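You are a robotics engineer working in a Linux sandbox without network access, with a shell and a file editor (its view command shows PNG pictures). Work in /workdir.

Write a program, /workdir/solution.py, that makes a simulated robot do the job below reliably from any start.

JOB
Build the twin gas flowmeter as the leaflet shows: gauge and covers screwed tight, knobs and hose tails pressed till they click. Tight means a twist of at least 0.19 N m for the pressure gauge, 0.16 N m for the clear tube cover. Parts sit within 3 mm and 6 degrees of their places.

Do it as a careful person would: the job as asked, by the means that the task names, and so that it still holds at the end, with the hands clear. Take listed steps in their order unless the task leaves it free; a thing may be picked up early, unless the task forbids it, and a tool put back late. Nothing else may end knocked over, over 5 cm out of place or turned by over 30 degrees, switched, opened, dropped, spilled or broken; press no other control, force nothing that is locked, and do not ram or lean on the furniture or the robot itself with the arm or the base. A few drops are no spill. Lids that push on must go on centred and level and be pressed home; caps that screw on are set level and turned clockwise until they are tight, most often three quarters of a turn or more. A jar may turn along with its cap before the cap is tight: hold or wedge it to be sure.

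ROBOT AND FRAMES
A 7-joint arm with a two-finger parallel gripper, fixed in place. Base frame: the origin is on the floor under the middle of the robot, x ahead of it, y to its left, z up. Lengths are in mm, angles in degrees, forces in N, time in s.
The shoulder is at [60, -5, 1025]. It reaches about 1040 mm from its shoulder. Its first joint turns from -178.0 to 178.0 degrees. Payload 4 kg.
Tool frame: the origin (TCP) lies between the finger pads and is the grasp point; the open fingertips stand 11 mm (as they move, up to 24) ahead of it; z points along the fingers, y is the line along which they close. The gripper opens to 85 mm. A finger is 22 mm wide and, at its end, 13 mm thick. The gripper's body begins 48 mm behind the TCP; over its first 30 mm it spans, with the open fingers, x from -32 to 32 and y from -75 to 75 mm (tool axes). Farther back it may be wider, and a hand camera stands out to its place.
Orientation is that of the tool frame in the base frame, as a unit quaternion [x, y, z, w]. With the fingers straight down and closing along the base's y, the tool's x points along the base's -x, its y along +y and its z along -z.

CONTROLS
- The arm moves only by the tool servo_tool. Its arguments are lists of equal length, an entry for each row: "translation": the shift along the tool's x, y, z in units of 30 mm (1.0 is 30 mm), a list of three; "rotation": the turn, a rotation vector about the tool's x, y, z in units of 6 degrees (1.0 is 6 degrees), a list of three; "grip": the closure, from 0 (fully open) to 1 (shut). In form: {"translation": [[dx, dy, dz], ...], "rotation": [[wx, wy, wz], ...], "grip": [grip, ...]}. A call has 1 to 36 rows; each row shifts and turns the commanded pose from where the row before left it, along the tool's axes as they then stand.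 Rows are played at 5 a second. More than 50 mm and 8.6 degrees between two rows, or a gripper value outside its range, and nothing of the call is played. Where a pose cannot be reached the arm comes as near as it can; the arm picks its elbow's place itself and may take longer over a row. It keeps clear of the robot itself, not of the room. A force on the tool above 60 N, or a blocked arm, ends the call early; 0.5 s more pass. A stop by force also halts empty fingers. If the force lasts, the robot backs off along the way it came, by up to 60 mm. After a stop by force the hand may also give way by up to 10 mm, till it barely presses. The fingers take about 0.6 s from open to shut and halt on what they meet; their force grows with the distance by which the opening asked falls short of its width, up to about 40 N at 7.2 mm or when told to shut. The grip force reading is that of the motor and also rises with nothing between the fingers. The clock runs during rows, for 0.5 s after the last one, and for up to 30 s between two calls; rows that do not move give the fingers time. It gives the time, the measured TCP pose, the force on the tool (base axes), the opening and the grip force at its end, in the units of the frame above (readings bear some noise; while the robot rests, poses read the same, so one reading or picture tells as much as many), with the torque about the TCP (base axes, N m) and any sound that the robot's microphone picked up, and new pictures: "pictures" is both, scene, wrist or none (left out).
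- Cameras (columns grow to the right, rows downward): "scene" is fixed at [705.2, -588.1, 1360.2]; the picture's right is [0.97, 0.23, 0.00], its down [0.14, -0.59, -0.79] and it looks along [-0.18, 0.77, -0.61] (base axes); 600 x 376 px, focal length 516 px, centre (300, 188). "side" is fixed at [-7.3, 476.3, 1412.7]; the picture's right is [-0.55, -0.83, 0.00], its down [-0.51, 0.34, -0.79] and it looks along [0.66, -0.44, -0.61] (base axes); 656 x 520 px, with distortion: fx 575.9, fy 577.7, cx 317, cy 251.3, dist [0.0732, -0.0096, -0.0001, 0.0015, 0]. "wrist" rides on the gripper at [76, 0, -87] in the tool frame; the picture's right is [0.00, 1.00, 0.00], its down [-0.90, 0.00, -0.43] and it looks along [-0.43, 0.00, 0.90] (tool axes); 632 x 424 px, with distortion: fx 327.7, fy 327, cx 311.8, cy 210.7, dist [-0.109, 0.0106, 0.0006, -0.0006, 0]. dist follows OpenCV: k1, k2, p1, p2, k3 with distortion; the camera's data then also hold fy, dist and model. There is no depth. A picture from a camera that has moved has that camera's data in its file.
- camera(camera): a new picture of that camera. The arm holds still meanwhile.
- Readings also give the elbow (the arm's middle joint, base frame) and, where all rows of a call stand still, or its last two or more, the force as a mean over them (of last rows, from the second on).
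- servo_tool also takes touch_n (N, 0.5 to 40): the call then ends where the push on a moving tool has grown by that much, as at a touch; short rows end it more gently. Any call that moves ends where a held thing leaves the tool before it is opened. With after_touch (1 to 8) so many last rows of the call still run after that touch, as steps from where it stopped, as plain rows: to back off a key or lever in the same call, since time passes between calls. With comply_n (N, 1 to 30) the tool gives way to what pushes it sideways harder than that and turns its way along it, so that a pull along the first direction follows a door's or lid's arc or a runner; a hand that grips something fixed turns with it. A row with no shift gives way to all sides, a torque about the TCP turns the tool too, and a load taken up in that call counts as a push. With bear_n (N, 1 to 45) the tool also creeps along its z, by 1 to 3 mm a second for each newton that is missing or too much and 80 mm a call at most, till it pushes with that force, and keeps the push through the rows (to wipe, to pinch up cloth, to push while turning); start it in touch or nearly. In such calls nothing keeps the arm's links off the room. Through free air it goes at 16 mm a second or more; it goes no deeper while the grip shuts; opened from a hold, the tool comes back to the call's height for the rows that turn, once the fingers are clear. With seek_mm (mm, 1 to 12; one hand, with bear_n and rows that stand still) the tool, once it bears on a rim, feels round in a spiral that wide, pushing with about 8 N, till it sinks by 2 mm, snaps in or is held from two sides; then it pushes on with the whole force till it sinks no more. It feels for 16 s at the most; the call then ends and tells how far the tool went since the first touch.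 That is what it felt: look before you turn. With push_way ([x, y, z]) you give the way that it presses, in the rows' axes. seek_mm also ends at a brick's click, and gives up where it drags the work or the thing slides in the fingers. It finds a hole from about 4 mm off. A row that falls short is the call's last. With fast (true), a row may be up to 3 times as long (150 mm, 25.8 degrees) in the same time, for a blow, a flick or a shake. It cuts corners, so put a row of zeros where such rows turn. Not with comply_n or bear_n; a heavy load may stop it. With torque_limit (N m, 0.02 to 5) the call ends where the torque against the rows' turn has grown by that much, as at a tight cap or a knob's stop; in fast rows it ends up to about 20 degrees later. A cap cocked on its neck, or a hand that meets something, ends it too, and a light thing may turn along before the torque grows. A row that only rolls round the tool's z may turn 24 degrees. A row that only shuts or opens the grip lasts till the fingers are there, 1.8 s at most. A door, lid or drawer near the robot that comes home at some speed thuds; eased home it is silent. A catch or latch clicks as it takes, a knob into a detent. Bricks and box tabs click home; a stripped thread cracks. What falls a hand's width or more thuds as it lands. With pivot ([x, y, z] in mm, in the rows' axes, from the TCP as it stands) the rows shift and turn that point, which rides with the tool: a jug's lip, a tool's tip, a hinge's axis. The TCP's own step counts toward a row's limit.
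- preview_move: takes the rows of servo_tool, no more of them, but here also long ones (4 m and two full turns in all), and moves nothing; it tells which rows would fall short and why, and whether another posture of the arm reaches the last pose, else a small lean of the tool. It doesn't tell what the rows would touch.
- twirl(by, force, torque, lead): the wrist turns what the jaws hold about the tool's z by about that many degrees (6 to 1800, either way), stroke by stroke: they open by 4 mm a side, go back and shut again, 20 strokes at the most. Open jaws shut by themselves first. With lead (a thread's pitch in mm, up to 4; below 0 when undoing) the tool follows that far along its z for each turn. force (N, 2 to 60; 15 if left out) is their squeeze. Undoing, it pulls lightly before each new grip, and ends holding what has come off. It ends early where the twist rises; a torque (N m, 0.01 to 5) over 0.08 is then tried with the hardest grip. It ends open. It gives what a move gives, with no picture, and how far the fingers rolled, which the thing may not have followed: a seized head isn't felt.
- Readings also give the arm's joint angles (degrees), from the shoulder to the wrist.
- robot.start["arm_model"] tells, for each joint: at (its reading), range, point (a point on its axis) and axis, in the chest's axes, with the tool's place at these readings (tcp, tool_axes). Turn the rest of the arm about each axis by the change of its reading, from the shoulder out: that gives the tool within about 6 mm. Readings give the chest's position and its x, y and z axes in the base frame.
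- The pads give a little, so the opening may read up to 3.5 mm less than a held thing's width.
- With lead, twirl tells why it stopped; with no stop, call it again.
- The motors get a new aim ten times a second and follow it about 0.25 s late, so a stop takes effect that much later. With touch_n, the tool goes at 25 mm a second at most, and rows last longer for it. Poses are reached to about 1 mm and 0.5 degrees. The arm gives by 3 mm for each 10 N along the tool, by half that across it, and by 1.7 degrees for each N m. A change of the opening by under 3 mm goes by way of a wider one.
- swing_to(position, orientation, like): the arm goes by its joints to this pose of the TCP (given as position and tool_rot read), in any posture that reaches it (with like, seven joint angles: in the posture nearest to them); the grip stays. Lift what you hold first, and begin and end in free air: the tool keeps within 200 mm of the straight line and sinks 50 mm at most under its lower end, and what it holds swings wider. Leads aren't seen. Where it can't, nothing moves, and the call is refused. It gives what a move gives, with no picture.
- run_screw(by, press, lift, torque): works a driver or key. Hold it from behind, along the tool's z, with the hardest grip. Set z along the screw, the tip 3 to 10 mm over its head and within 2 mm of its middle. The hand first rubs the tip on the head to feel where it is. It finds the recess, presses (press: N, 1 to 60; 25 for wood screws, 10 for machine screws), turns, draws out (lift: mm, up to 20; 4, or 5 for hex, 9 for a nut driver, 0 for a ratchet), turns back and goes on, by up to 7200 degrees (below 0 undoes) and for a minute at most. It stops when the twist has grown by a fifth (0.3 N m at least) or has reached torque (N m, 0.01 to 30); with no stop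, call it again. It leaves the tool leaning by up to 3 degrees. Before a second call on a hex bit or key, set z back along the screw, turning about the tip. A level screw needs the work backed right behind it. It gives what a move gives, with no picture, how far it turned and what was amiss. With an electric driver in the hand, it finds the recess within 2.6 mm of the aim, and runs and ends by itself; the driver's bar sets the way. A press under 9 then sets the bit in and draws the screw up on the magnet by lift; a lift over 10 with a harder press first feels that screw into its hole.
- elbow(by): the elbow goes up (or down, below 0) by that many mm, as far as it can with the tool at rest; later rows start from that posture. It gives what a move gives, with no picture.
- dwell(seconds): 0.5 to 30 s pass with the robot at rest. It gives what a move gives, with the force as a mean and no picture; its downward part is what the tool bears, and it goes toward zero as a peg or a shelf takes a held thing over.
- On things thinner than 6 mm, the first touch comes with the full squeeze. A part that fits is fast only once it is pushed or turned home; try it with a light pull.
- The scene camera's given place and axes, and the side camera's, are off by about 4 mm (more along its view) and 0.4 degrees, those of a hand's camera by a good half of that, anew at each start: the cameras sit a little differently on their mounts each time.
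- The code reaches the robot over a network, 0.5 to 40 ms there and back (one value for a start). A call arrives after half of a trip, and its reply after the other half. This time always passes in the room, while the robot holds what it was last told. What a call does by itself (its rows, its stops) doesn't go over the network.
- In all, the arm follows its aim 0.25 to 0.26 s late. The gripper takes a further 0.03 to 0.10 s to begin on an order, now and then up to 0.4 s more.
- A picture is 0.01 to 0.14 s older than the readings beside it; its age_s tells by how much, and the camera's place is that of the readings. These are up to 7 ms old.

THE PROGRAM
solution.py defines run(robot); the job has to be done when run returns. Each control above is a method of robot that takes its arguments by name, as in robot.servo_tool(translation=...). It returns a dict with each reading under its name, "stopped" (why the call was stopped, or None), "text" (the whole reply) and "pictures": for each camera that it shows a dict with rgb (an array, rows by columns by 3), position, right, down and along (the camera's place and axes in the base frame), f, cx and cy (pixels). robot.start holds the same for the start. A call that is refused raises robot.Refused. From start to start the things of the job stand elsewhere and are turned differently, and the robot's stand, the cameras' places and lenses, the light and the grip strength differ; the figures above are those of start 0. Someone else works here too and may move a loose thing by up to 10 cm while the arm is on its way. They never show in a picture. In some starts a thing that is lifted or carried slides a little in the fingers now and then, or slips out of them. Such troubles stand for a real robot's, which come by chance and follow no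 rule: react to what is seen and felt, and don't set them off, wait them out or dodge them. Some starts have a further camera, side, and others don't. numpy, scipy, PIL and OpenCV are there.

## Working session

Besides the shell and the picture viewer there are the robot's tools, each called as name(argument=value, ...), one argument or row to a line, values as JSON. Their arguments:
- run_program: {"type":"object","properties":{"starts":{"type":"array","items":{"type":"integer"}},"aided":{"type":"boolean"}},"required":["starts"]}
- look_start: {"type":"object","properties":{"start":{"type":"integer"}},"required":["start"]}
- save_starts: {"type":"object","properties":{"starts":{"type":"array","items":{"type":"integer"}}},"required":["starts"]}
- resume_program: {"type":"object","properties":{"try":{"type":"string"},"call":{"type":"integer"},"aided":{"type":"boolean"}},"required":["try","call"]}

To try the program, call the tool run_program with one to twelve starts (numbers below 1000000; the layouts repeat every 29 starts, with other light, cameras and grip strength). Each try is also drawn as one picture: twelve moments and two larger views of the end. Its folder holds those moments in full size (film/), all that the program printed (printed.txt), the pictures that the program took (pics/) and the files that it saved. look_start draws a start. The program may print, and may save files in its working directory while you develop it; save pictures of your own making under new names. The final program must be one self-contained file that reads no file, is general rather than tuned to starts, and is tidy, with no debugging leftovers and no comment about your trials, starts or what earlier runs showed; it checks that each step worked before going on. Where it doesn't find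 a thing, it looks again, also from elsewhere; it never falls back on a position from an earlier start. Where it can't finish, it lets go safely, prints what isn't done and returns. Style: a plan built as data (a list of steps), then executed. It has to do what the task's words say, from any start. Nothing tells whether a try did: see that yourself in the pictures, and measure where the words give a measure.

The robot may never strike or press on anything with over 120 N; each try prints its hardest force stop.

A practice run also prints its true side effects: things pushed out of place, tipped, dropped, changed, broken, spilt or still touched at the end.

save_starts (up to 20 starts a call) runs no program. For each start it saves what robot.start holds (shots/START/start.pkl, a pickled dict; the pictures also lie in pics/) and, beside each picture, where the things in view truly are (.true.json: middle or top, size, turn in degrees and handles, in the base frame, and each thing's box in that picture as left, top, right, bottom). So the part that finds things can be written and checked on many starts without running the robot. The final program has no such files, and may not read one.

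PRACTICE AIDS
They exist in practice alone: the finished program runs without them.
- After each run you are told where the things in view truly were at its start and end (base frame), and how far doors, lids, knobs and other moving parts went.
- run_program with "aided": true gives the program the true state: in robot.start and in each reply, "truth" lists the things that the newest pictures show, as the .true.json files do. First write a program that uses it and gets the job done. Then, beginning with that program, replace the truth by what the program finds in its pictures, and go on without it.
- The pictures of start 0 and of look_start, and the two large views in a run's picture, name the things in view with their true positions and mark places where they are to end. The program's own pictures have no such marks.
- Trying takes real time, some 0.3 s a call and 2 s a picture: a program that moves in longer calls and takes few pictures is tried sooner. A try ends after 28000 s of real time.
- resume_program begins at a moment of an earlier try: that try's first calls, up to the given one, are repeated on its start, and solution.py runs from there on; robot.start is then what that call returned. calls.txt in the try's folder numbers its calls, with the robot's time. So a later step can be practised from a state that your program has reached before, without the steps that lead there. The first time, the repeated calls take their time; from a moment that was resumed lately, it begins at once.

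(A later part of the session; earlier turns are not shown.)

View /workdir/runs/012_start0/film.png

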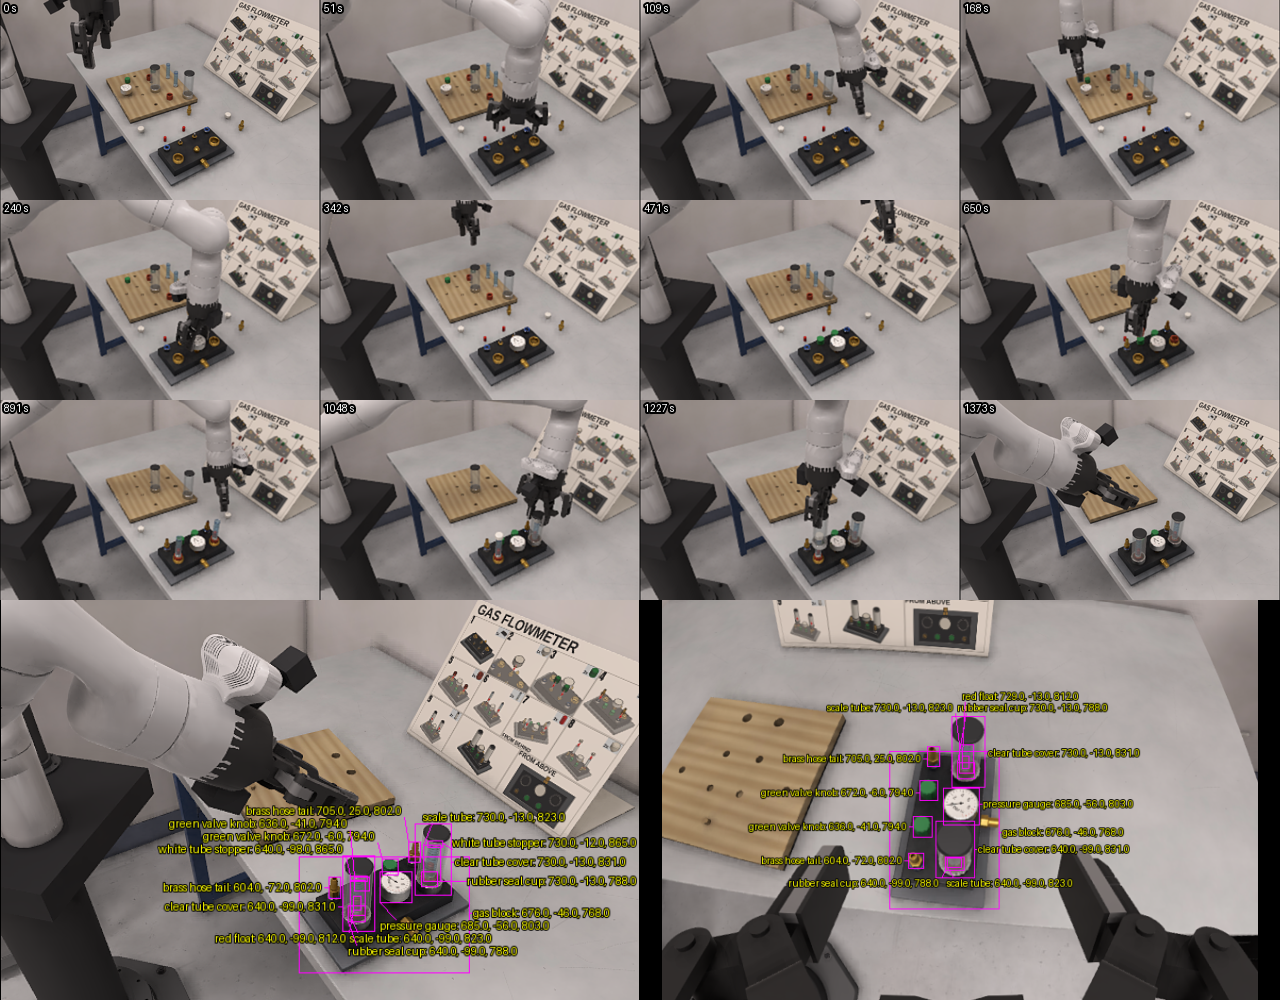

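```bash
cd /workdir; cat runs/012_start0/printed.txt; wc runs/012_start0/log.txt; head -150 runs/012_start0/log.txt | cut -c1-210
```

```text
  514 11948 60467 runs/012_start0/log.txt
    15 #2      . swing tcp [ 611.7 -108.9 1066.2] az84 F [-0.4, -0.3, 0.4] Tz 0.01 gap 85.0 q [ -2 -13  94 101]  
    28 #15      . elbow tcp [ 225.5  537.1 1065.1] az168 F [1.3, 0.4, -0.1] Tz 0.01 gap 85.0 q [ -6 -10  94  99]  
    34 #18      . elbow tcp [ 514.8  501.9 1056.7] az48 F [0.7, 0.0, 0.3] Tz -0.03 gap 85.0 q [ 4 -3 48  2]  
    40 #23    sweep [[560 -6 90 15] [560 8 90 15] [560 22 90 15] [560 36 90 15] [560 50 90 15] [560 64 90 15]] => [. . . . . .]  (0s)
    40 #23    calibrate [. . . . . .] => None mount [ 0.24  0.91  0.84 -0.28  0.11  0.18] err [-0.03  0.36] (0s)
    40 #23    add_parts [. . . . . .] [[[0. 0. 1.]]] => [<stopper [766.4 148.7 740. ] ax[0. 0. 1.] err [-0.6  0.7 -0.2] tilt 0> <stopper [501.9  17.7 740. ] ax[0. 0. 1.] err [ 0.9  0.7 -0.2] tilt 0> <hose tail 
    67 #34      . elbow tcp [605.6 -12.8 862. ] az-24 F [-0.1, -0.1, 0.7] Tz 0.0 gap 85.0 q [  8 -68 -18  37]  
    80 #36      . swing tcp [ 604.4  -12.3 1080. ] az-24 F [0.6, 0.1, 0.8] Tz -0.01 gap 85.0 q [  1  35  38 -56]  
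    92 #45    views_of_block  => [. . . . . .]  (1s)
    92 #45    calibrate [. . . . . .] => None mount [ 0.48  1.36 -0.11 -0.3   0.05  0.13] err [ 0.1  -0.22] (3s)
    92 #45     add_parts [. . . . . .] [[[0. 0. 1.]]] => [<stopper [766.8 147.6 740. ] ax[0. 0. 1.] err [-0.2 -0.4 -0.2] tilt 0> <stopper [502.   16.8 740. ] ax[0. 0. 1.] err [ 1.  -0.2 -0.2] tilt 0>]  (6s)
    92 #45     add_parts [. . . . . .] [[[0. 0. 1.]] [[-0. -0. -1.]] [[1. 0. 0.] [0.97 0.26 0.  ] [0.87 0.5  0.  ] [0.71 0.71 0.  ] [0.5  0.87 0.  ] [0.26 0.97 0.  ]]] => [<stopper [766.8 147.6 740. ] ax[0. 0. 
   110 #47       . elbow tcp [730.9 138.6 810.5] az11 F [-0.2, 1.0, -0.2] Tz 0.03 gap 85.0 q [-18  22  45 -14]  
   115 #49       . swing tcp [ 730.4  140.1 1079.8] az12 F [-0.3, 0.0, -1.0] Tz 0.0 gap 85.0 q [-1  1 85  0]  
   128 #55       . elbow tcp [714.2 114.6 847.8] az32 F [-0.3, -0.2, 0.0] Tz 0.01 gap 85.0 q [-14 -69  11  98]  
   130 #58     study <stopper [767.6 147.9 740. ] ax[0. 0. 1.] err [ 0.6 -0.1 -0.2] tilt 0> => True  (1s)
   138 #61       . elbow tcp [471.4  16.7 816.3] az2 F [0.9, 0.2, 0.0] Tz -0.01 gap 85.0 q [ 26 -34  23  34]  
   144 #63       . swing tcp [ 470.2   15.5 1080. ] az2 F [-0.1, -0.3, 0.1] Tz 0.04 gap 85.0 q [ 1  0 69  0]  
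   157 #68       . elbow tcp [473.5 -36.  787.4] az62 F [0.4, -0.2, -0.2] Tz 0.02 gap 85.0 q [-11 -59  37 150]  
   158 #70     study <stopper [501.2  17.  740. ] ax[0. 0. 1.] err [ 0.2  0.  -0.2] tilt 0> => True  (1s)
   158 #70    find_missing [. . . . . .] => None missing [] (11s)
   158 #70   survey None 1 => None  (23s)
   158 #70     part <valve knob [456.4 348.1 760. ] ax[0. 0. 1.] err [0.4 0.1 0. ] tilt 0>
   158 #70     part <valve knob [378.  253.3 760. ] ax[0. 0. 1.] err [1.  0.3 0. ] tilt 0>
   158 #70     part <seal cup [456.  288.2 760. ] ax[0. 0. 1.] err [0.  0.2 0.5] tilt 0>
   158 #70     part <seal cup [559.1 185.3 760. ] ax[0. 0. 1.] err [0.1 0.3 0.5] tilt 0>
   158 #70     part <pressure gauge [399.4 175.6 760. ] ax[0. 0. 1.] err [ 0.4  0.6 -0.5] tilt 0>
   158 #70     part <tube cover [496.2 224.2 760. ] ax[0. 0. 1.] err [0.2 0.2 0.5] tilt 0>
   158 #70     part <tube cover [620.7 213.2 760. ] ax[0. 0. 1.] err [0.7 0.2 0.5] tilt 0>
   158 #70     part <float [584.3  -3.4 740. ] ax[0. 0. 1.] err [ 1.3 -0.4 -0.1] tilt 0>
   158 #70     part <float [633.   53.5 740. ] ax[0. 0. 1.] err [ 1.  -0.5 -0.1] tilt 0>
   158 #70     part <scale tube [524.5 318.1 744. ] ax[0. 0. 1.] err [0.5 0.1 0. ] tilt 0>
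   158 #70     part <hose tail [636.9 136.7 740. ] ax[0. 0. 1.] err [-0.1  0.7  0.5] tilt 0>
   158 #70     part <scale tube [564.9 268.3 744. ] ax[0. 0. 1.] err [-0.1  0.3  0. ] tilt 0>
   158 #70     part <hose tail [811.5  98.9 740. ] ax[0. 0. 1.] err [0.5 0.9 0.5] tilt 0>
   158 #70     part <stopper [767.6 147.9 740. ] ax[0. 0. 1.] err [ 0.6 -0.1 -0.2] tilt 0>
   158 #70     part <stopper [501.2  17.  740. ] ax[0. 0. 1.] err [ 0.2  0.  -0.2] tilt 0>
   158 #70     find_missing  => None missing [] (0s)
   158 #70      plan_fitting <pressure gauge [399.4 175.6 760. ] ax[0. 0. 1.] err [ 0.4  0.6 -0.5] tilt 0> 1 => T(P[399.4 175.6 795.1] az27 t0 -> P[685.4 -56.  822.1] az-5 t0 open 55 sweep [-150  150])  (3s)
   169 #72        . elbow tcp [381.2 166.  859.7] az28 F [0.3, -0.3, -0.3] Tz -0.03 gap 85.0 q [ 28 -17  41  18]  
   174 #74        . swing tcp [ 381.7  166.5 1079.5] az27 F [-0.4, -0.6, -0.7] Tz 0.0 gap 85.0 q [ 0  0 80  0]  
   177 #77      sight <pressure gauge [399.5 174.7 760. ] ax[0. 0. 1.] err [ 0.5 -0.3 -0.5] tilt 0> .. => None  (0s)
   177 #77      plan_fitting <pressure gauge [399.5 174.7 760. ] ax[0. 0. 1.] err [ 0.5 -0.3 -0.5] tilt 0> 1 => T(P[399.5 174.7 795.1] az27 t0 -> P[685.4 -56.  822.1] az-5 t0 open 55 sweep [-150  150])  (3s)
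   190 #85     take <pressure gauge [399.5 174.7 760. ] ax[0. 0. 1.] err [ 0.5 -0.3 -0.5] tilt 0> => T(P[399.5 174.7 795.1] az27 t0 -> P[685.4 -56.  822.1] az-5 t0 open 55 sweep [-150  150])  (6s)
   196 #90      measure_hold  => None  (0s)
   196 #90     check_hold  => None err [ 0.6  0.3 -0.3] tilt 1 (0s)
   196 #90    bring pressure gauge 1 => [T(P[399.5 174.7 795.1] az27 t0 -> P[685.4 -56.  822.1] az-5 t0 open 55 sweep [-150  150]) [685.45 -55.96 793.5 ]]  (6s)
   197 #91     . servo foot [685.8 -56.3 803.4] az-5 F [-0.4, -0.1, -1.1] Tz 0.03 gap 41.0 q [ 7 -6 67  4]  
   198 #92     . servo foot [685.2 -56.2 800.7] az-5 F [-0.1, -0.5, 0.1] Tz -0.01 gap 41.0 q [ 7 -6 66  4]  
   199 #93     . servo foot [686.1 -55.8 798. ] az-5 F [-0.1, -0.2, 0.0] Tz 0.01 gap 41.0 q [ 7 -6 66  4]  
   200 #94     . servo foot [684.9 -55.9 795.1] az-5 F [-1.1, -0.8, -0.6] Tz 0.02 gap 41.0 q [ 7 -6 65  4]  
   201 #95     . servo foot [685.3 -56.3 793.1] az-5 F [-0.3, -0.6, 1.0] Tz -0.06 gap 41.0 q [ 7 -6 65  3]  stopped in row 3: the force on the tool changed by as much as was aske
   201 #96     . servo foot [685.3 -56.4 793.1] az-5 F [0.0, -0.3, 2.6] Tz -0.01 gap 41.0 q [ 7 -6 65  4]  
   206 #97     . servo foot [685.5 -55.9 792.4] az205 F [-4.0, 1.8, 4.1] Tz 0.07 gap 41.0 q [  39  -35   70 -129]  
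   208 #98     . servo foot [686.4 -55.8 791.4] az205 F [-0.1, -0.6, 0.0] Tz -0.02 gap 51.5 q [  39  -35   70 -129]  
   215 #99     . servo foot [686.  -55.2 792.4] az101 F [0.0, 0.2, 0.2] Tz 0.02 gap 51.5 q [-17  15  66  97]  
   217 #100     . servo foot [685.7 -55.8 791.4] az145 F [-0.3, -0.8, -0.2] Tz -0.01 gap 51.5 q [-27  24  67 136]  
   218 #101     . servo foot [685.  -55.8 793.3] az145 F [-0.7, 0.2, 0.2] Tz -0.01 gap 51.5 q [-26  24  68 136]  
   219 #102     . servo foot [684.8 -55.9 793.3] az145 F [1.6, 0.3, -0.1] Tz -0.02 gap 42.2 q [-26  24  68 136]  
   220 #103     . servo foot [684.8 -55.9 793.3] az145 F [-0.9, -0.1, 2.2] Tz 0.0 gap 42.2 q [-26  24  68 136]  
   228 #104     . servo foot [685.2 -56.9 792.2] az254 F [-0.3, 0.0, 0.3] Tz 0.0 gap 42.2 q [ 30 -26  68 -85]  
   230 #105     . servo foot [684.9 -56.7 791.9] az205 F [-3.8, 1.0, 1.6] Tz 0.07 gap 42.2 q [  40  -35   71 -130]  
   231 #106     . servo foot [686.  -57.1 792. ] az205 F [0.1, -0.4, 0.0] Tz 0.02 gap 51.6 q [  40  -35   71 -130]  
   239 #107     . servo foot [684.4 -54.5 790.1] az101 F [0.1, 0.3, -0.4] Tz 0.05 gap 51.6 q [-16  15  65  97]  
   240 #108     . servo foot [685.1 -54.1 789.8] az145 F [0.1, 0.0, 0.4] Tz -0.01 gap 51.6 q [-26  24  67 136]  
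   241 #109     . servo foot [685.4 -55.8 792.7] az144 F [-0.2, -0.7, -1.0] Tz -0.01 gap 51.6 q [-26  24  67 136]  
   242 #110     . servo foot [685.  -55.9 792.8] az144 F [-0.5, -0.5, -0.1] Tz -0.02 gap 41.8 q [-26  23  67 136]  
   243 #111     . servo foot [685.  -55.9 792.8] az144 F [-1.5, 1.3, 3.6] Tz -0.02 gap 41.8 q [-26  23  67 136]  
   251 #112     . servo foot [685.1 -56.6 791.6] az253 F [-1.4, 0.9, 1.3] Tz 0.0 gap 41.8 q [ 30 -27  68 -85]  
   253 #113     . servo foot [684.8 -56.4 791.4] az204 F [-1.7, 1.9, 2.6] Tz 0.08 gap 41.8 q [  40  -35   71 -130]  
   254 #114     . servo foot [685.  -57.1 790.5] az204 F [-0.2, 0.4, 0.6] Tz 0.01 gap 51.6 q [  40  -35   71 -130]  
   262 #115     . servo foot [685.4 -56.1 789.7] az101 F [-0.1, 0.6, -0.4] Tz -0.04 gap 51.6 q [-16  15  65  97]  
   264 #116     . servo foot [685.6 -55.5 789.7] az145 F [0.4, 0.0, -0.3] Tz -0.01 gap 51.6 q [-26  23  67 136]  
   264 #117     . servo foot [686.  -55.3 791. ] az144 F [-0.4, 0.6, -0.4] Tz 0.03 gap 51.6 q [-26  23  67 136]  
   266 #118     . servo foot [685.2 -56.1 790.6] az145 F [0.5, -0.5, 0.5] Tz 0.0 gap 41.2 q [-26  23  67 136]  
   266 #119     . servo foot [685.3 -56.1 790.6] az145 F [-0.4, 0.6, 2.5] Tz 0.02 gap 41.2 q [-26  23  67 136]  
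   274 #120     . servo foot [685.2 -56.1 789.5] az254 F [-0.3, 0.6, 3.2] Tz -0.01 gap 41.2 q [ 29 -26  68 -86]  
   276 #121     . servo foot [685.3 -56.1 789.3] az204 F [-1.0, 0.7, 0.7] Tz -0.01 gap 41.2 q [  41  -36   71 -130]  
   277 #122     . servo foot [685.3 -56.1 789.3] az204 F [-0.2, 0.7, 0.3] Tz 0.02 gap 50.9 q [  41  -36   71 -130]  
   285 #123     . servo foot [686.6 -55.3 788. ] az101 F [0.4, -0.2, 0.0] Tz 0.02 gap 50.9 q [-17  15  66  97]  
   287 #124     . servo foot [685.5 -55.2 788.4] az145 F [0.7, 0.1, -0.8] Tz -0.01 gap 50.9 q [-25  23  67 137]  
   287 #125     . servo foot [686.1 -56.  788.4] az145 F [-0.4, -0.3, -0.1] Tz 0.01 gap 50.9 q [-25  23  67 137]  
   289 #126     . servo foot [685.7 -56.4 788.6] az145 F [-0.5, 0.4, 0.0] Tz 0.02 gap 42.0 q [-25  23  68 137]  
   289 #127     . servo foot [685.7 -56.4 788.6] az145 F [-1.2, -0.1, 2.5] Tz 0.03 gap 42.0 q [-25  23  68 137]  
   297 #128     . servo foot [685.6 -55.8 787.7] az254 F [-0.3, 0.0, 0.0] Tz 0.02 gap 42.0 q [ 30 -26  67 -85]  
   299 #129     . servo foot [686.  -56.  787.5] az205 F [0.6, -0.1, 1.3] Tz -0.02 gap 42.0 q [  41  -36   71 -129]  
   300 #130     . servo foot [686.  -56.1 787.5] az205 F [0.1, 0.4, 0.6] Tz 0.04 gap 51.4 q [  41  -36   71 -129]  
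   308 #131     . servo foot [686.  -56.  787.3] az107 F [0.1, 0.7, -0.4] Tz 0.0 gap 51.4 q [-18  17  65 102]  
   310 #132     . servo foot [685.7 -55.1 787.7] az145 F [-0.1, 0.9, 0.3] Tz 0.01 gap 51.4 q [-25  23  67 136]  
   310 #133     . servo foot [684.7 -56.6 787.5] az145 F [-0.4, -0.1, -0.2] Tz 0.03 gap 51.4 q [-25  23  66 136]  
   312 #134     . servo foot [685.  -55.9 787.8] az145 F [-0.1, 0.0, 1.6] Tz 0.0 gap 41.9 q [-25  23  66 136]  
   312 #135     . servo foot [685.1 -55.9 787.8] az145 F [-0.7, 0.0, 4.3] Tz 0.0 gap 41.9 q [-25  23  66 136]  
   315 #136     . servo foot [685.3 -56.2 787.5] az74 F [-0.1, 1.3, 0.2] Tz -0.18 gap 41.9 q [-10   9  64  74]  stopped in row 12: the torque grew by the amount asked; the commanded 
   316 #137      . servo foot [685.3 -56.2 787.5] az73 F [-0.2, 0.0, 0.2] Tz 0.18 gap 41.9 q [-9  9 64 73]  
   317 #138      . servo foot [685.3 -56.2 787.5] az72 F [0.0, 0.9, 0.2] Tz 0.21 gap 41.9 q [-9  8 64 72]  
   318 #139      . servo foot [685.3 -56.2 787.5] az71 F [0.9, -0.3, -0.9] Tz 0.2 gap 41.9 q [-9  8 64 70]  
   320 #140      . servo foot [685.3 -56.2 787.5] az69 F [-0.6, -0.3, 0.1] Tz 0.26 gap 41.9 q [-8  8 64 69]  
   321 #141      . servo foot [685.4 -56.2 787.5] az68 F [-0.8, -0.4, 0.0] Tz 0.23 gap 41.9 q [-8  7 64 68]  
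   322 #142      . servo foot [685.3 -56.2 787.5] az66 F [-0.3, 0.2, 0.6] Tz 0.25 gap 41.9 q [-8  7 64 66]  
   323 #143      . servo foot [685.3 -56.2 787.5] az65 F [0.5, 0.1, 0.2] Tz 0.29 gap 41.9 q [-7  7 64 65]  
   324 #144      . servo foot [685.3 -56.2 787.5] az63 F [0.4, 0.0, 0.3] Tz 0.29 gap 41.9 q [-7  7 64 64]  
   325 #145      . servo foot [685.3 -56.2 787.5] az62 F [0.1, -0.2, 0.1] Tz 0.35 gap 41.9 q [-7  6 64 63]  
   325 #145    tighten [685.45 -55.96 793.5 ] => True  (0s)
   328 #147    let_go 42 => <pressure gauge [685.3 -56.4 787.5] ax[-0.  0.  1.] err [  1.3  -0.3 -20. ] tilt 1>  (0s)
   334 #150      . elbow tcp [ 648.8 -107.9  885.4] az55 F [0.2, -0.9, 0.0] Tz -0.01 gap 85.1 q [ -3 -57  61 125]  
   335 #152    confirm <pressure gauge [685.4 -56.  787. ] ax[0. 0. 1.] err [ 0.4  0.  -0.5] tilt 0> 1 => None  (0s)
   335 #152   screw_on pressure gauge 1 => None  (7s)
   335 #152     find_missing  => None missing [] (0s)
   335 #152      plan_fitting <valve knob [456.4 348.1 760. ] ax[0. 0. 1.] err [0.4 0.1 0. ] tilt 0> -1 => T(P[456.4 348.1 786.8] az41 t0 -> P[672.3  -6.2 811.8] az-46 t0 open 35 sweep [0 0])  (0s)
   342 #155        . elbow tcp [440.9 336.7 915.1] az41 F [-0.2, 0.4, 0.6] Tz -0.02 gap 85.1 q [ 20 -13  62  10]  
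   347 #157        . swing tcp [ 441.4  334.7 1080. ] az41 F [-0.8, -0.3, 0.6] Tz 0.01 gap 85.1 q [ 0  0 88  0]  
   350 #160      sight <valve knob [456.6 348.4 760. ] ax[0. 0. 1.] err [0.6 0.4 0. ] tilt 0> .. => None  (0s)
   350 #160      plan_fitting <valve knob [456.6 348.4 760. ] ax[0. 0. 1.] err [0.6 0.4 0. ] tilt 0> -1 => T(P[456.6 348.4 786.8] az41 t0 -> P[672.3  -6.2 811.8] az-46 t0 open 35 sweep [0 0])  (0s)
   360 #168     take <valve knob [456.6 348.4 760. ] ax[0. 0. 1.] err [0.6 0.4 0. ] tilt 0> => T(P[456.6 348.4 786.8] az41 t0 -> P[672.3  -6.2 811.8] az-46 t0 open 35 sweep [0 0])  (1s)
   368 #172      measure_hold  => None  (0s)
   368 #172     check_hold  => None err [ 1.1 -1.  -0.5] tilt 0 (0s)
   368 #172    bring valve knob -1 => [T(P[456.6 348.4 786.8] az41 t0 -> P[672.3  -6.2 811.8] az-46 t0 open 35 sweep [0 0]) [672.34  -6.18 796.  ]]  (1s)
   368 #173      . servo foot [671.8  -5.7 805. ] az-46 F [0.3, -0.3, -0.6] Tz -0.01 gap 21.5 q [ 18 -16  64 -34]  
   370 #174      . servo foot [673.1  -6.5 801.6] az-46 F [0.2, 1.2, -0.5] Tz -0.02 gap 21.5 q [ 18 -16  63 -34]  
   370 #175      . servo foot [672.8  -6.5 800.2] az-46 F [-1.3, 0.6, -0.2] Tz -0.02 gap 21.5 q [ 18 -16  63 -34]  
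   371 #176      . servo foot [672.1  -6.3 798. ] az-46 F [-0.7, 0.3, 0.3] Tz -0.01 gap 21.5 q [ 18 -16  63 -34]  
   373 #177      . servo foot [672.3  -6.5 793.9] az-46 F [0.7, -1.0, 0.6] Tz 0.04 gap 21.5 q [ 18 -16  62 -34]  stopped in row 5: the force on the tool changed by as much as was aske
   374 #178      . servo foot [672.   -4.9 798.6] az-46 F [-0.2, 0.4, 0.5] Tz 0.02 gap 21.5 q [ 18 -16  63 -34]  
   374 #179      . servo foot [672.6  -6.3 798.8] az-46 F [0.4, 0.2, 1.2] Tz 0.0 gap 21.5 q [ 18 -16  63 -34]  
   375 #180      . servo foot [673.7  -6.1 797.4] az-46 F [-0.6, 0.8, -0.5] Tz -0.01 gap 21.5 q [ 18 -16  63 -34]  
   376 #181      . servo foot [673.4  -6.4 794.4] az-46 F [0.7, -1.1, -0.6] Tz -0.02 gap 21.5 q [ 18 -16  63 -34]  stopped in row 4: the force on the tool changed by as much as was aske
   377 #182      . servo foot [673.7  -7.1 799.1] az-46 F [-0.5, -0.3, 0.1] Tz 0.03 gap 21.5 q [ 18 -16  63 -34]  
   378 #183      . servo foot [673.1  -5.  798.8] az-46 F [0.6, 0.2, 0.5] Tz 0.01 gap 21.5 q [ 18 -16  63 -35]  
   379 #184      . servo foot [672.9  -4.8 797. ] az-46 F [-0.7, 0.3, -0.6] Tz -0.01 gap 21.5 q [ 18 -16  63 -35]  
   380 #185      . servo foot [672.7  -6.5 793.8] az-46 F [0.6, -0.3, -0.7] Tz -0.01 gap 21.5 q [ 18 -16  63 -34]  stopped in row 4: the force on the tool changed by as much as was aske
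   381 #186      . servo foot [673.   -5.8 797.5] az-46 F [-0.4, -0.8, 0.0] Tz 0.01 gap 21.5 q [ 18 -16  63 -34]  
   382 #187      . servo foot [671.4  -4.8 799.9] az-46 F [0.1, -0.2, -0.6] Tz 0.01 gap 21.5 q [ 18 -16  63 -35]  
   382 #188      . servo foot [672.9  -4.9 796.8] az-46 F [-0.2, 0.5, -0.2] Tz 0.02 gap 21.5 q [ 18 -16  63 -35]  
   384 #189      . servo foot [672.5  -6.1 794.4] az-46 F [0.3, -1.0, 0.9] Tz -0.03 gap 21.5 q [ 18 -16  62 -34]  stopped in row 4: the force on the tool changed by as much as was aske
   385 #190      . servo foot [671.9  -4.7 797.9] az-46 F [0.5, -0.6, 0.2] Tz 0.01 gap 21.5 q [ 18 -16  63 -35]  
   386 #191      . servo foot [671.6  -6.7 799.5] az-46 F [-0.4, 0.1, 0.9] Tz -0.01 gap 21.5 q [ 18 -16  63 -34]  
   386 #192      . servo foot [672.3  -5.8 797.3] az-46 F [-0.3, -0.1, -0.7] Tz -0.02 gap 21.5 q [ 18 -16  63 -34]  
   388 #193      . servo foot [672.8  -6.9 784.7] az-46 F [2.7, -0.7, -0.9] Tz -0.01 gap 21.5 q [ 17 -16  61 -34] snap stopped in row 8: the force on the tool changed by as much as was aske
   388 #193    enter [672.34  -6.18 796.  ] 14 4 => None foot-mouth [  0.48  -0.74 -11.3 ] (0s)
   390 #194     . servo foot [672.8  -6.8 784.7] az-46 F [3.0, -0.6, 1.2] Tz -0.04 gap 21.5 q [ 17 -16  61 -34]  stopped in row 5: the force on the tool changed by as much as was aske
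   393 #196    let_go 22 => <valve knob [670.5  -6.4 784.8] ax[0. 0. 1.] err [  0.5  -0.4 -25.2] tilt 0>  (0s)
   401 #199      . elbow tcp [621.5  35.5 875.9] az-41 F [0.3, -0.7, -0.2] Tz 0.03 gap 85.3 q [   8   82   40 -138]  
   403 #201    confirm <valve knob [672.3  -6.2 785. ] ax[0. 0. 1.] err [ 0.3 -0.2  0. ] tilt 0> -1 => None  (0s)
   403 #201   push_in valve knob -1 => None  (1s)
   403 #201     find_missing  => None missing [] (0s)
   403 #201      plan_fitting <valve knob [378.  253.3 760. ] ax[0. 0. 1.] err [1.  0.3 0. ] tilt 0> 1 => T(P[378.  253.3 786.8] az39 t0 -> P[636.3 -40.8 811.8] az-4 t0 open 35 sweep [0 0])  (1s)
   412 #204        . elbow tcp [363.7 241.4 888.4] az38 F [1.0, -0.6, 0.5] Tz 0.0 gap 85.3 q [-20  11  47 -11]  
   416 #206        . swing tcp [ 362.2  240.9 1080.1] az38 F [0.4, -0.5, 0.9] Tz -0.01 gap 85.3 q [-3  0 81  0]  
   420 #209      sight <valve knob [378.2 253.1 760. ] ax[0. 0. 1.] err [1.2 0.1 0. ] tilt 0> .. => None  (0s)
   420 #209      plan_fitting <valve knob [378.2 253.1 760. ] ax[0. 0. 1.] err [1.2 0.1 0. ] tilt 0> 1 => T(P[378.2 253.1 786.8] az39 t0 -> P[636.3 -40.8 811.8] az-4 t0 open 35 sweep [0 0])  (1s)
```

```bash
cd /workdir; tail -n +151 runs/012_start0/log.txt | grep -v -e plan_fitting -e measure_hold -e find_missing -e ' bring ' -e ' take ' | sed 's/stopped in row/STOP/; s/: the force.*//; s/: the torque.*/ TQ/; s/  */ /g; s/. servo //' | cut -c1-130 | awk '!/ foot / || /STOP|snap/ || NR>255' 
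```

```text
 437 #221 check_hold => None err [1. 0.2 0.1] tilt 0 (0s)
 443 #226 foot [636.8 -41. 785.1] az-4 F [0.9, -0.5, -1.7] Tz 0.06 gap 21.7 q [ 9 -9 56 7] snap STOP 9
 443 #226 enter [636.25 -40.79 796. ] 14 4 => None foot-mouth [ 0.55 -0.17 -10.9 ] (0s)
 445 #227 foot [636.8 -41. 785.1] az-4 F [0.3, -1.4, 0.7] Tz 0.01 gap 21.7 q [ 9 -9 56 6] STOP 6
 447 #229 let_go 22 => <valve knob [635.8 -40.3 785.1] ax[ 0. -0.01 1. ] err [ -2.2 0.7 -24.9] tilt 0> (0s)
 457 #232 . elbow tcp [582.2 -79.8 864.3] az36 F [-1.0, 0.3, 0.5] Tz -0.01 gap 85.3 q [-18 -83 34 146] 
 458 #234 confirm <valve knob [636.3 -40.8 785. ] ax[0. 0. 1.] err [0.3 0.2 0. ] tilt 0> 1 => None (0s)
 458 #234 push_in valve knob 1 => None (2s)
 467 #237 . elbow tcp [775.8 92.9 870.2] az7 F [0.4, -0.7, -0.1] Tz -0.02 gap 85.3 q [ 21 -21 57 11] 
 471 #239 . swing tcp [ 767.2 92.8 1080. ] az7 F [0.7, -0.2, 0.4] Tz 0.0 gap 85.3 q [ 3 -3 93 0] 
 476 #242 sight <hose tail [810.5 98. 740. ] ax[0. 0. 1.] err [-0.5 0. 0.5] tilt 0> .. => None (0s)
 489 #253 check_hold => None err [-0.5 0.1 -0.1] tilt 0 (0s)
 495 #258 foot [704.5 25. 782.3] az2 F [0.1, -0.9, 1.0] Tz 0.0 gap 9.3 q [ 0 0 38 0] STOP 7
 495 #258 enter [704.82 24.97 791. ] 13 4 => None foot-mouth [-0.32 0.01 -8.7 ] (0s)
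 497 #259 foot [704.7 24.6 781.1] az2 F [0.0, -0.3, 0.1] Tz 0.0 gap 9.3 q [ 0 0 38 0] snap STOP 6
 499 #261 let_go 10 => <hose tail [704.3 25.8 781. ] ax[-0.01 0. 1. ] err [ -1.8 0.8 -24.5] tilt 0> (0s)
 509 #264 . elbow tcp [653. 64.9 876.7] az-37 F [0.0, 0.1, -0.2] Tz 0.02 gap 85.2 q [ 16 75 34 -130] 
 510 #266 confirm <hose tail [704.8 25. 781. ] ax[0. 0. 1.] err [-0.2 -0. -0.5] tilt 0> -1 => None (0s)
 510 #266 push_in hose tail -1 => None (3s)
 520 #268 . elbow tcp [627.1 121.6 830.6] az58 F [0.0, 0.3, 0.1] Tz 0.02 gap 85.2 q [ 2 -2 57 47] 
 521 #270 sight <hose tail [637.2 136.3 740. ] ax[0. 0. 1.] err [0.2 0.3 0.5] tilt 0> .. => None (0s)
 536 #282 check_hold => None err [ 0.1 -0.5 0.1] tilt 0 (0s)
 542 #287 foot [603.9 -71.9 782. ] az-7 F [1.6, -1.8, 0.1] Tz 0.04 gap 9.5 q [ 17 -14 54 11] STOP 8
 542 #287 enter [603.78 -71.94 791. ] 13 4 => None foot-mouth [ 0.15 0. -9. ] (0s)
 544 #288 foot [603.8 -72.1 780.9] az-7 F [-0.4, -1.8, 1.2] Tz -0.03 gap 9.5 q [ 17 -14 54 11] snap STOP 6
 546 #290 let_go 10 => <hose tail [603.6 -71.4 780.9] ax[-0. 0.01 1. ] err [ -0.4 -0.3 -23.6] tilt 0> (0s)
 556 #293 . elbow tcp [578.6 -10.7 878.5] az-68 F [-0.3, -0.3, 0.9] Tz 0.02 gap 84.5 q [ 22 46 49 -126] 
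 560 #295 . swing tcp [ 579.1 -11.8 1080.3] az-68 F [1.0, 0.2, -0.5] Tz -0.01 gap 85.2 q [ 0 51 77 -109] 
 564 #298 confirm <hose tail [603.8 -71.9 781. ] ax[0. 0. 1.] err [-0.2 0.1 -0.5] tilt 0> 1 => None (0s)
 564 #298 push_in hose tail 1 => None (2s)
 573 #301 . elbow tcp [540. 185.6 889.2] az0 F [-0.1, -0.6, -0.4] Tz 0.0 gap 85.1 q [ -1 0 58 -21] 
 575 #303 sight <seal cup [559.6 184.8 760. ] ax[0. 0. 1.] err [ 0.6 -0.2 0.5] tilt 0> .. => None (0s)
 592 #316 check_hold => None err [ 0.2 0. -0.6] tilt 3 (0s)
 598 #321 foot [730.2 -13.5 780.7] az-1 F [1.2, -0.2, -1.4] Tz -0.01 gap 22.4 q [ 0 0 70 0] STOP 7
 598 #321 enter [730.19 -13.05 788. ] 12.5 4 => None foot-mouth [ 0.01 -0.47 -7.3 ] (0s)
 600 #322 foot [730.4 -13.1 778.7] az-1 F [2.6, -0.2, -0.6] Tz -0.03 gap 22.4 q [ 0 0 71 0] STOP 7
 603 #324 let_go 23 => <seal cup [729.2 -13.6 778.3] ax[-0. 0. 1.] err [ -1.8 0.5 -25.2] tilt 3> (0s)
 612 #327 . elbow tcp [682. 30.4 883.1] az-41 F [-0.4, 0.1, 0.2] Tz -0.02 gap 85.1 q [ 20 66 32 -121] 
 615 #329 . swing tcp [ 681.1 29.5 1080. ] az-41 F [0.6, -0.4, 0.1] Tz 0.05 gap 85.1 q [ 2 54 55 -91] 
 619 #332 confirm <seal cup [730.2 -13. 778.5] ax[0. 0. 1.] err [ 0.2 -0. -1. ] tilt 0> -1 => None (0s)
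 619 #332 push_in seal cup -1 => None (3s)
 626 #335 . elbow tcp [437.3 295.8 905.8] az-24 F [0.2, 0.3, 0.3] Tz 0.01 gap 84.7 q [-23 14 58 -74] 
 630 #337 . swing tcp [ 438. 296.6 1080.2] az-24 F [0.6, -0.2, -1.3] Tz 0.01 gap 84.7 q [ 0 0 85 -62] 
 634 #340 sight <seal cup [456.6 287.6 760. ] ax[0. 0. 1.] err [ 0.6 -0.4 0.5] tilt 0> .. => None (0s)
 651 #352 check_hold => None err [ 1.5 -0.2 -0.1] tilt 0 (0s)
 656 #357 foot [641. -99.2 781.5] az-9 F [4.5, -0.2, -1.3] Tz 0.0 gap 22.8 q [-1 1 57 0] STOP 6
 656 #357 enter [640.7 -98.88 788. ] 12.5 4 => None foot-mouth [ 0.26 -0.33 -6.49] (0s)
 658 #358 foot [641.2 -99.1 780. ] az-9 F [0.8, -0.2, 0.2] Tz -0.01 gap 22.8 q [-1 1 57 0] STOP 7
 661 #360 let_go 23 => <seal cup [640.2 -99.2 779.8] ax[-0.01 0. 1. ] err [ 1.1 -0.2 -23.7] tilt 0> (0s)
 671 #363 . elbow tcp [ 586.3 -130.8 882.3] az30 F [0.1, -0.3, -0.2] Tz -0.01 gap 85.1 q [-16 -78 36 137] 
 672 #365 confirm <seal cup [640.7 -98.9 778.5] ax[0. 0. 1.] err [ 0.7 0.1 -1. ] tilt 0> 1 => None (0s)
 672 #365 push_in seal cup 1 => None (1s)
 682 #368 . elbow tcp [541.5 262.8 894.6] az13 F [0.1, 0.6, 0.5] Tz 0.04 gap 85.1 q [ 1 0 54 -16] 
 683 #370 sight <scale tube [565.3 268. 744. ] ax[0. 0. 1.] err [0.3 0. 0. ] tilt 0> .. => None (0s)
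 701 #383 check_hold => None err [ 0.6 0.2 -0.4] tilt 1 (0s)
 708 #388 foot [730.5 -12.4 783.1] az-1 F [-0.2, -0.1, 1.0] Tz 0.01 gap 15.9 q [ 4 -3 68 2] STOP 10
 708 #388 enter [730.19 -13.05 797.5 ] 17.5 4 => None foot-mouth [ 0.35 0.63 -14.4 ] (0s)
 710 #389 foot [730.7 -12.4 783.1] az-1 F [-0.6, 0.0, -0.5] Tz 0.01 gap 15.9 q [ 4 -3 68 2] STOP 6
 712 #391 let_go 16 => <scale tube [730.5 -12.2 782.8] ax[ 0. -0. 1.] err [ 0.6 0.7 -30.2] tilt 1> (0s)
 723 #394 . elbow tcp [669. -34.7 910.6] az19 F [0.4, 0.2, -0.8] Tz -0.02 gap 84.9 q [-22 58 -17 -25] 
 732 #396 . swing tcp [ 668.5 -33.8 1080.3] az19 F [-0.4, 0.1, -0.2] Tz -0.01 gap 84.9 q [ -2 -57 30 78] 
 743 #402 . elbow tcp [700.5 -22.5 898.5] az19 F [-0.1, 0.6, 0.8] Tz 0.01 gap 84.9 q [ 13 -16 60 32] 
 744 #404 confirm <scale tube [730.2 -13. 783. ] ax[0. 0. 1.] err [ 0.2 -1. 0. ] tilt 0> -1 => None (0s)
 744 #404 push_in scale tube -1 => None (2s)
 750 #408 sight <scale tube [525.2 318.2 744. ] ax[0. 0. 1.] err [1.2 0.2 0. ] tilt 0> .. => None (0s)
 771 #422 check_hold => None err [ 1. 0. -0.2] tilt 0 (0s)
 777 #427 foot [640.6 -98.8 783.2] az-10 F [0.5, 0.3, 0.1] Tz 0.04 gap 16.2 q [ 8 -7 63 5] STOP 10
 777 #427 enter [640.7 -98.88 797.5 ] 17.5 4 => None foot-mouth [ -0.12 0.04 -14.3 ] (0s)
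 779 #428 foot [640.9 -98.8 783.2] az-10 F [0.3, 0.5, 0.5] Tz 0.03 gap 16.2 q [ 8 -7 64 5] STOP 6
 782 #430 let_go 16 => <scale tube [640.5 -98.8 782.9] ax[-0. -0.01 1. ] err [ -0.6 -0. -28.1] tilt 0> (0s)
 790 #433 . elbow tcp [ 585.4 -131.3 922. ] az30 F [0.3, 0.9, 0.4] Tz 0.01 gap 85.1 q [-11 -75 40 131] 
 797 #439 confirm <scale tube [640.7 -98.9 783. ] ax[0. 0. 1.] err [0.7 0.1 0. ] tilt 0> 1 => None (0s)
 797 #439 push_in scale tube 1 => None (1s)
 801 #441 . elbow tcp [607.1 52. 865.8] az5 F [-0.4, -0.2, 0.6] Tz -0.01 gap 85.1 q [ 17 -14 51 11] 
 802 #443 sight <float [632.6 53.7 740. ] ax[0. 0. 1.] err [ 0.6 -0.3 -0.1] tilt 0> .. => None (0s)
 817 #456 check_hold => None err [-0. 0.1 -0.9] tilt 0 (0s)
 822 #461 enter [730.19 -13.05 863. ] 6.0 2.5 => None foot-mouth [ 0.12 -0.82 -6.29] (0s)
 825 #463 let_go 10 => <float [730.3 -13.9 856.9] ax[0. 0. 1.] err [ 0.3 0.1 -20.2] tilt 0> (0s)
 833 #465 . elbow tcp [681.8 31.5 914.5] az-41 F [-0.5, 0.4, 0.2] Tz 0.01 gap 85.4 q [ 25 59 32 -113] 
 836 #467 . swing tcp [ 681.3 29.5 1080.1] az-41 F [0.9, -0.1, -0.4] Tz 0.01 gap 85.4 q [ 1 55 55 -91] 
 840 #470 confirm <float [730.2 -13. 803. ] ax[0. 0. 1.] err [ 1.2 -1. -0.1] tilt 0> -1 => None (0s)
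 840 #470 drop_in float -1 => None (1s)
 848 #473 . elbow tcp [564.5 2. 855.4] az-16 F [0.3, 0.0, -0.2] Tz -0.03 gap 85.4 q [ -8 6 52 -21] 
 849 #475 sight <float [583.9 -3.6 740. ] ax[0. 0. 1.] err [ 0.9 -0.6 -0.1] tilt 0> .. => None (0s)
 862 #487 check_hold => None err [ 0.5 0.5 -0.7] tilt 0 (0s)
 867 #492 enter [640.7 -98.88 863. ] 6.0 2.5 => None foot-mouth [-0.14 -0.59 -6.5 ] (0s)
 870 #494 let_go 10 => <float [640.5 -99.5 856.4] ax[-0. 0. 1.] err [ -0.6 -0.4 -22.7] tilt 0> (0s)
 879 #496 . elbow tcp [ 585.2 -131.2 914.3] az30 F [-0.6, 0.3, -0.5] Tz 0.01 gap 85.5 q [-11 -76 40 132] 
 880 #498 confirm <float [640.7 -98.9 803. ] ax[0. 0. 1.] err [ 0.7 0.1 -0.1] tilt 0> 1 => None (0s)
 880 #498 drop_in float 1 => None (1s)
 889 #501 . elbow tcp [737.1 139.7 909.5] az12 F [0.2, -1.7, 0.6] Tz 0.03 gap 85.5 q [ 16 -14 67 7] 
 891 #504 sight <stopper [768.1 148.1 740. ] ax[0. 0. 1.] err [ 1.1 0.1 -0.2] tilt 0> .. => None (0s)
 905 #516 check_hold => None err [ 0.9 -0.1 -0.6] tilt 0 (0s)
 910 #521 enter [730.19 -13.05 863. ] 11 4 => None foot-mouth [-0.01 0.76 -8.11] (0s)
 912 #522 foot [730.2 -12.6 854.9] az-1 F [0.2, -0.4, 0.5] Tz -0.01 gap 20.7 q [ 16 -14 61 8] STOP 5
 915 #524 let_go 21 => <stopper [729.4 -12.9 855.1] ax[-0. 0. 1.] err [ 0.4 0.1 -22.1] tilt 0> (0s)
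 925 #526 . elbow tcp [670.6 9.1 904.7] az-21 F [-0.1, -0.3, 0.1] Tz -0.02 gap 85.1 q [ 7 -62 -24 33] 
 938 #528 . swing tcp [ 669.8 10.2 1080.1] az-21 F [-0.8, 0.4, 0.9] Tz 0.0 gap 85.1 q [ 1 56 30 -76] 
 940 #531 confirm <stopper [730.2 -13. 855. ] ax[0. 0. 1.] err [ 1.2 -1. -0.2] tilt 0> -1 => None (0s)
 940 #531 push_in stopper -1 => None (1s)
 948 #533 . elbow tcp [480.9 16. 826.6] az2 F [-0.4, -0.5, 0.5] Tz 0.0 gap 85.1 q [-19 16 40 -15] 
 948 #535 sight <stopper [501.6 16.8 740. ] ax[0. 0. 1.] err [ 0.6 -0.2 -0.2] tilt 0> .. => None (0s)
 962 #547 check_hold => None err [ 1.3 -0.5 -0. ] tilt 0 (0s)
 967 #552 enter [640.7 -98.88 863. ] 11 4 => None foot-mouth [ 0.08 0.74 -8.41] (0s)
 969 #553 foot [641.6 -98.7 854.7] az-10 F [0.2, -0.7, 0.4] Tz -0.03 gap 20.9 q [-15 12 67 -8] STOP 5
 972 #555 let_go 21 => <stopper [640.7 -98.7 854. ] ax[-0.01 0. 1. ] err [ 1.6 -0.7 -22.2] tilt 0> (0s)
 982 #557 . elbow tcp [ 576.7 -111.1 914.5] az10 F [-0.2, -0.3, 1.3] Tz 0.0 gap 85.0 q [ 1 61 -33 -29] 
 995 #559 . swing tcp [ 577. -111. 1079.7] az10 F [0.0, 0.1, -0.2] Tz 0.0 gap 85.0 q [ -1 -62 32 86] 
 998 #562 confirm <stopper [640.7 -98.9 855. ] ax[0. 0. 1.] err [ 0.7 -0.9 -0.2] tilt 0> 1 => None (0s)
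 998 #562 push_in stopper 1 => None (1s)
 1007 #564 . elbow tcp [591.7 203.2 926.9] az21 F [-0.4, 0.1, -0.7] Tz 0.05 gap 85.0 q [ 20 -15 54 12] 
 1011 #566 . swing tcp [ 591.4 201.5 1079.5] az21 F [-0.1, -0.3, -0.5] Tz -0.02 gap 85.0 q [ 0 0 78 0] 
 1014 #569 sight <tube cover [619.7 212.1 760. ] ax[0. 0. 1.] err [-0.3 -0.9 0.5] tilt 0> .. => None (0s)
 1030 #581 check_hold => None err [-0.4 -0. -0.4] tilt 0 (0s)
 1043 #588 foot [730.1 -13.5 785.2] az-1 F [-1.1, -0.4, -0.7] Tz 0.0 gap 36.0 q [ 4 -4 60 2] STOP 2
 1158 #626 foot [729.5 -13.6 779.2] az18 F [1.1, 0.0, 0.9] Tz -0.15 gap 35.8 q [ 0 -3 61 22] STOP 16 TQ
 1168 #635 tighten [730.19 -13.05 785. ] => True (0s)
 1170 #637 let_go 36 => <tube cover [729.6 -13.3 779.3] ax[ 0. -0. 1.] err [ -0.2 -0.4 -110.2] tilt 0> (0s)
 1182 #640 . elbow tcp [667.3 -33.6 932.7] az19 F [0.6, 0.5, 0.4] Tz 0.02 gap 85.1 q [-20 71 -17 -39] 
 1194 #642 . swing tcp [ 668.7 -33.9 1079.6] az19 F [0.1, 0.2, -0.6] Tz -0.04 gap 85.1 q [ -1 -58 30 78] 
 1197 #645 confirm <tube cover [730.2 -13. 777.5] ax[0. 0. 1.] err [ 0.2 -0. -2. ] tilt 0> -1 => None (0s)
 1197 #645 screw_on tube cover -1 => None (4s)
 1205 #648 sight <tube cover [495.3 223.5 760. ] ax[0. 0. 1.] err [-0.7 -0.5 0.5] tilt 0> .. => None (0s)
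 1222 #660 check_hold => None err [-0.8 0.4 -0.2] tilt 0 (0s)
 1235 #668 foot [639.6 -99.1 785.1] az-10 F [-0.5, -0.1, -0.3] Tz -0.03 gap 36.1 q [ 9 -7 66 5] STOP 3
 1300 #690 foot [639.7 -99. 780.6] az140 F [0.7, 0.8, 0.4] Tz -0.02 gap 45.2 q [-28 22 68 135] 
 1301 #691 foot [640.6 -99.4 780.7] az140 F [0.7, -0.1, 0.9] Tz 0.02 gap 36.1 q [-27 22 68 135] 
 1302 #692 foot [640.6 -99.4 780.7] az140 F [0.0, -0.6, 1.4] Tz 0.03 gap 36.1 q [-27 22 68 135] 
 1310 #693 foot [641. -98.8 779.6] az249 F [-2.5, 1.5, 1.8] Tz 0.01 gap 36.1 q [ 32 -25 69 -84] 
 1312 #694 foot [640.9 -99.3 779.4] az200 F [-1.5, 2.7, 0.6] Tz -0.02 gap 36.1 q [ 43 -34 72 -128] 
 1313 #695 foot [ 641.2 -100.1 779.2] az200 F [0.5, 0.4, -0.2] Tz 0.05 gap 45.5 q [ 43 -34 72 -128] 
 1321 #696 foot [641.2 -98.4 780.9] az97 F [0.2, -0.6, 0.2] Tz 0.02 gap 45.5 q [-17 13 67 97] 
 1322 #697 foot [641. -97.4 780.9] az141 F [-0.7, -0.7, 0.7] Tz -0.02 gap 45.5 q [-28 22 69 136] 
 1323 #698 foot [640.7 -99.9 780.8] az140 F [-0.4, -0.4, 1.8] Tz -0.01 gap 45.5 q [-27 22 68 135] 
 1324 #699 foot [640.8 -99.8 781. ] az140 F [0.1, -0.4, 0.0] Tz -0.01 gap 35.9 q [-27 22 68 135] 
 1325 #700 foot [640.8 -99.8 781. ] az140 F [-1.0, -0.6, 1.9] Tz 0.0 gap 35.9 q [-27 22 68 135] 
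 1333 #701 foot [640.8 -98.5 779.9] az249 F [0.7, 1.2, 3.8] Tz 0.02 gap 35.9 q [ 33 -25 69 -84] 
 1335 #702 foot [641.2 -99.1 779.7] az200 F [0.8, -0.4, 3.7] Tz 0.02 gap 35.9 q [ 43 -34 72 -128] 
 1336 #703 foot [641.4 -99.1 779.4] az200 F [0.1, 0.5, -0.1] Tz 0.01 gap 45.5 q [ 43 -34 72 -128] 
 1344 #704 foot [639.6 -98.1 778.6] az97 F [0.1, 0.0, -0.6] Tz 0.02 gap 45.5 q [-17 13 66 97] 
 1346 #705 foot [639.3 -98.2 778.4] az140 F [-0.5, 0.3, -0.1] Tz -0.04 gap 45.5 q [-27 22 68 135] 
 1346 #706 foot [641. -99.5 779.9] az140 F [0.6, 1.1, 0.2] Tz 0.0 gap 45.5 q [-27 22 68 135] 
 1348 #707 foot [641. -99.6 780.1] az140 F [-0.7, 0.6, 0.8] Tz 0.0 gap 36.3 q [-27 22 68 135] 
 1348 #708 foot [641. -99.6 780.1] az140 F [0.0, 0.3, 1.5] Tz 0.0 gap 36.3 q [-27 22 68 135] 
 1351 #709 foot [640.2 -99.4 779.7] az71 F [0.0, 0.5, 0.4] Tz -0.11 gap 36.3 q [-11 9 66 74] STOP 12 TQ
 1352 #710 foot [640.2 -99.4 779.7] az69 F [0.5, 0.5, 0.4] Tz -0.01 gap 36.3 q [-11 8 66 73] 
 1354 #711 foot [640.2 -99.4 779.7] az68 F [-0.1, 0.5, -0.4] Tz 0.2 gap 36.3 q [-11 8 66 72] 
 1355 #712 foot [640.2 -99.4 779.7] az66 F [0.2, 0.1, -1.1] Tz 0.21 gap 36.3 q [-10 8 66 70] 
 1356 #713 foot [640.1 -99.4 779.7] az65 F [-0.5, -0.6, 0.1] Tz 0.2 gap 36.3 q [-10 8 66 69] 
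 1357 #714 foot [640.1 -99.4 779.7] az64 F [1.0, -0.7, -0.1] Tz 0.22 gap 36.3 q [-9 7 66 68] 
 1358 #715 foot [640.1 -99.4 779.7] az62 F [-0.7, -0.4, 0.0] Tz 0.26 gap 36.3 q [-9 7 66 67] 
 1359 #716 foot [640.1 -99.4 779.7] az61 F [0.5, -0.1, 0.2] Tz 0.24 gap 36.3 q [-9 7 66 65] 
 1360 #717 foot [640. -99.2 779.7] az59 F [-0.3, 0.9, 2.5] Tz 0.29 gap 36.3 q [-8 7 66 64] 
 1360 #717 tighten [640.7 -98.88 785. ] => True (0s)
 1363 #719 let_go 36 => <tube cover [640.1 -99.3 779.2] ax[0. 0. 1.] err [ -1.8 -0.2 -110.3] tilt 0> (0s)
 1369 #722 . elbow tcp [ 598.2 -147.8 945.4] az50 F [0.7, -0.5, 0.2] Tz 0.02 gap 85.3 q [ 2 -58 67 124] 
 1370 #724 confirm <tube cover [640.7 -98.9 777.5] ax[0. 0. 1.] err [ 0.7 0.1 -2. ] tilt 0> 1 => None (0s)
 1370 #724 screw_on tube cover 1 => None (4s)
 1373 #725 stand_clear => None (0s)
```

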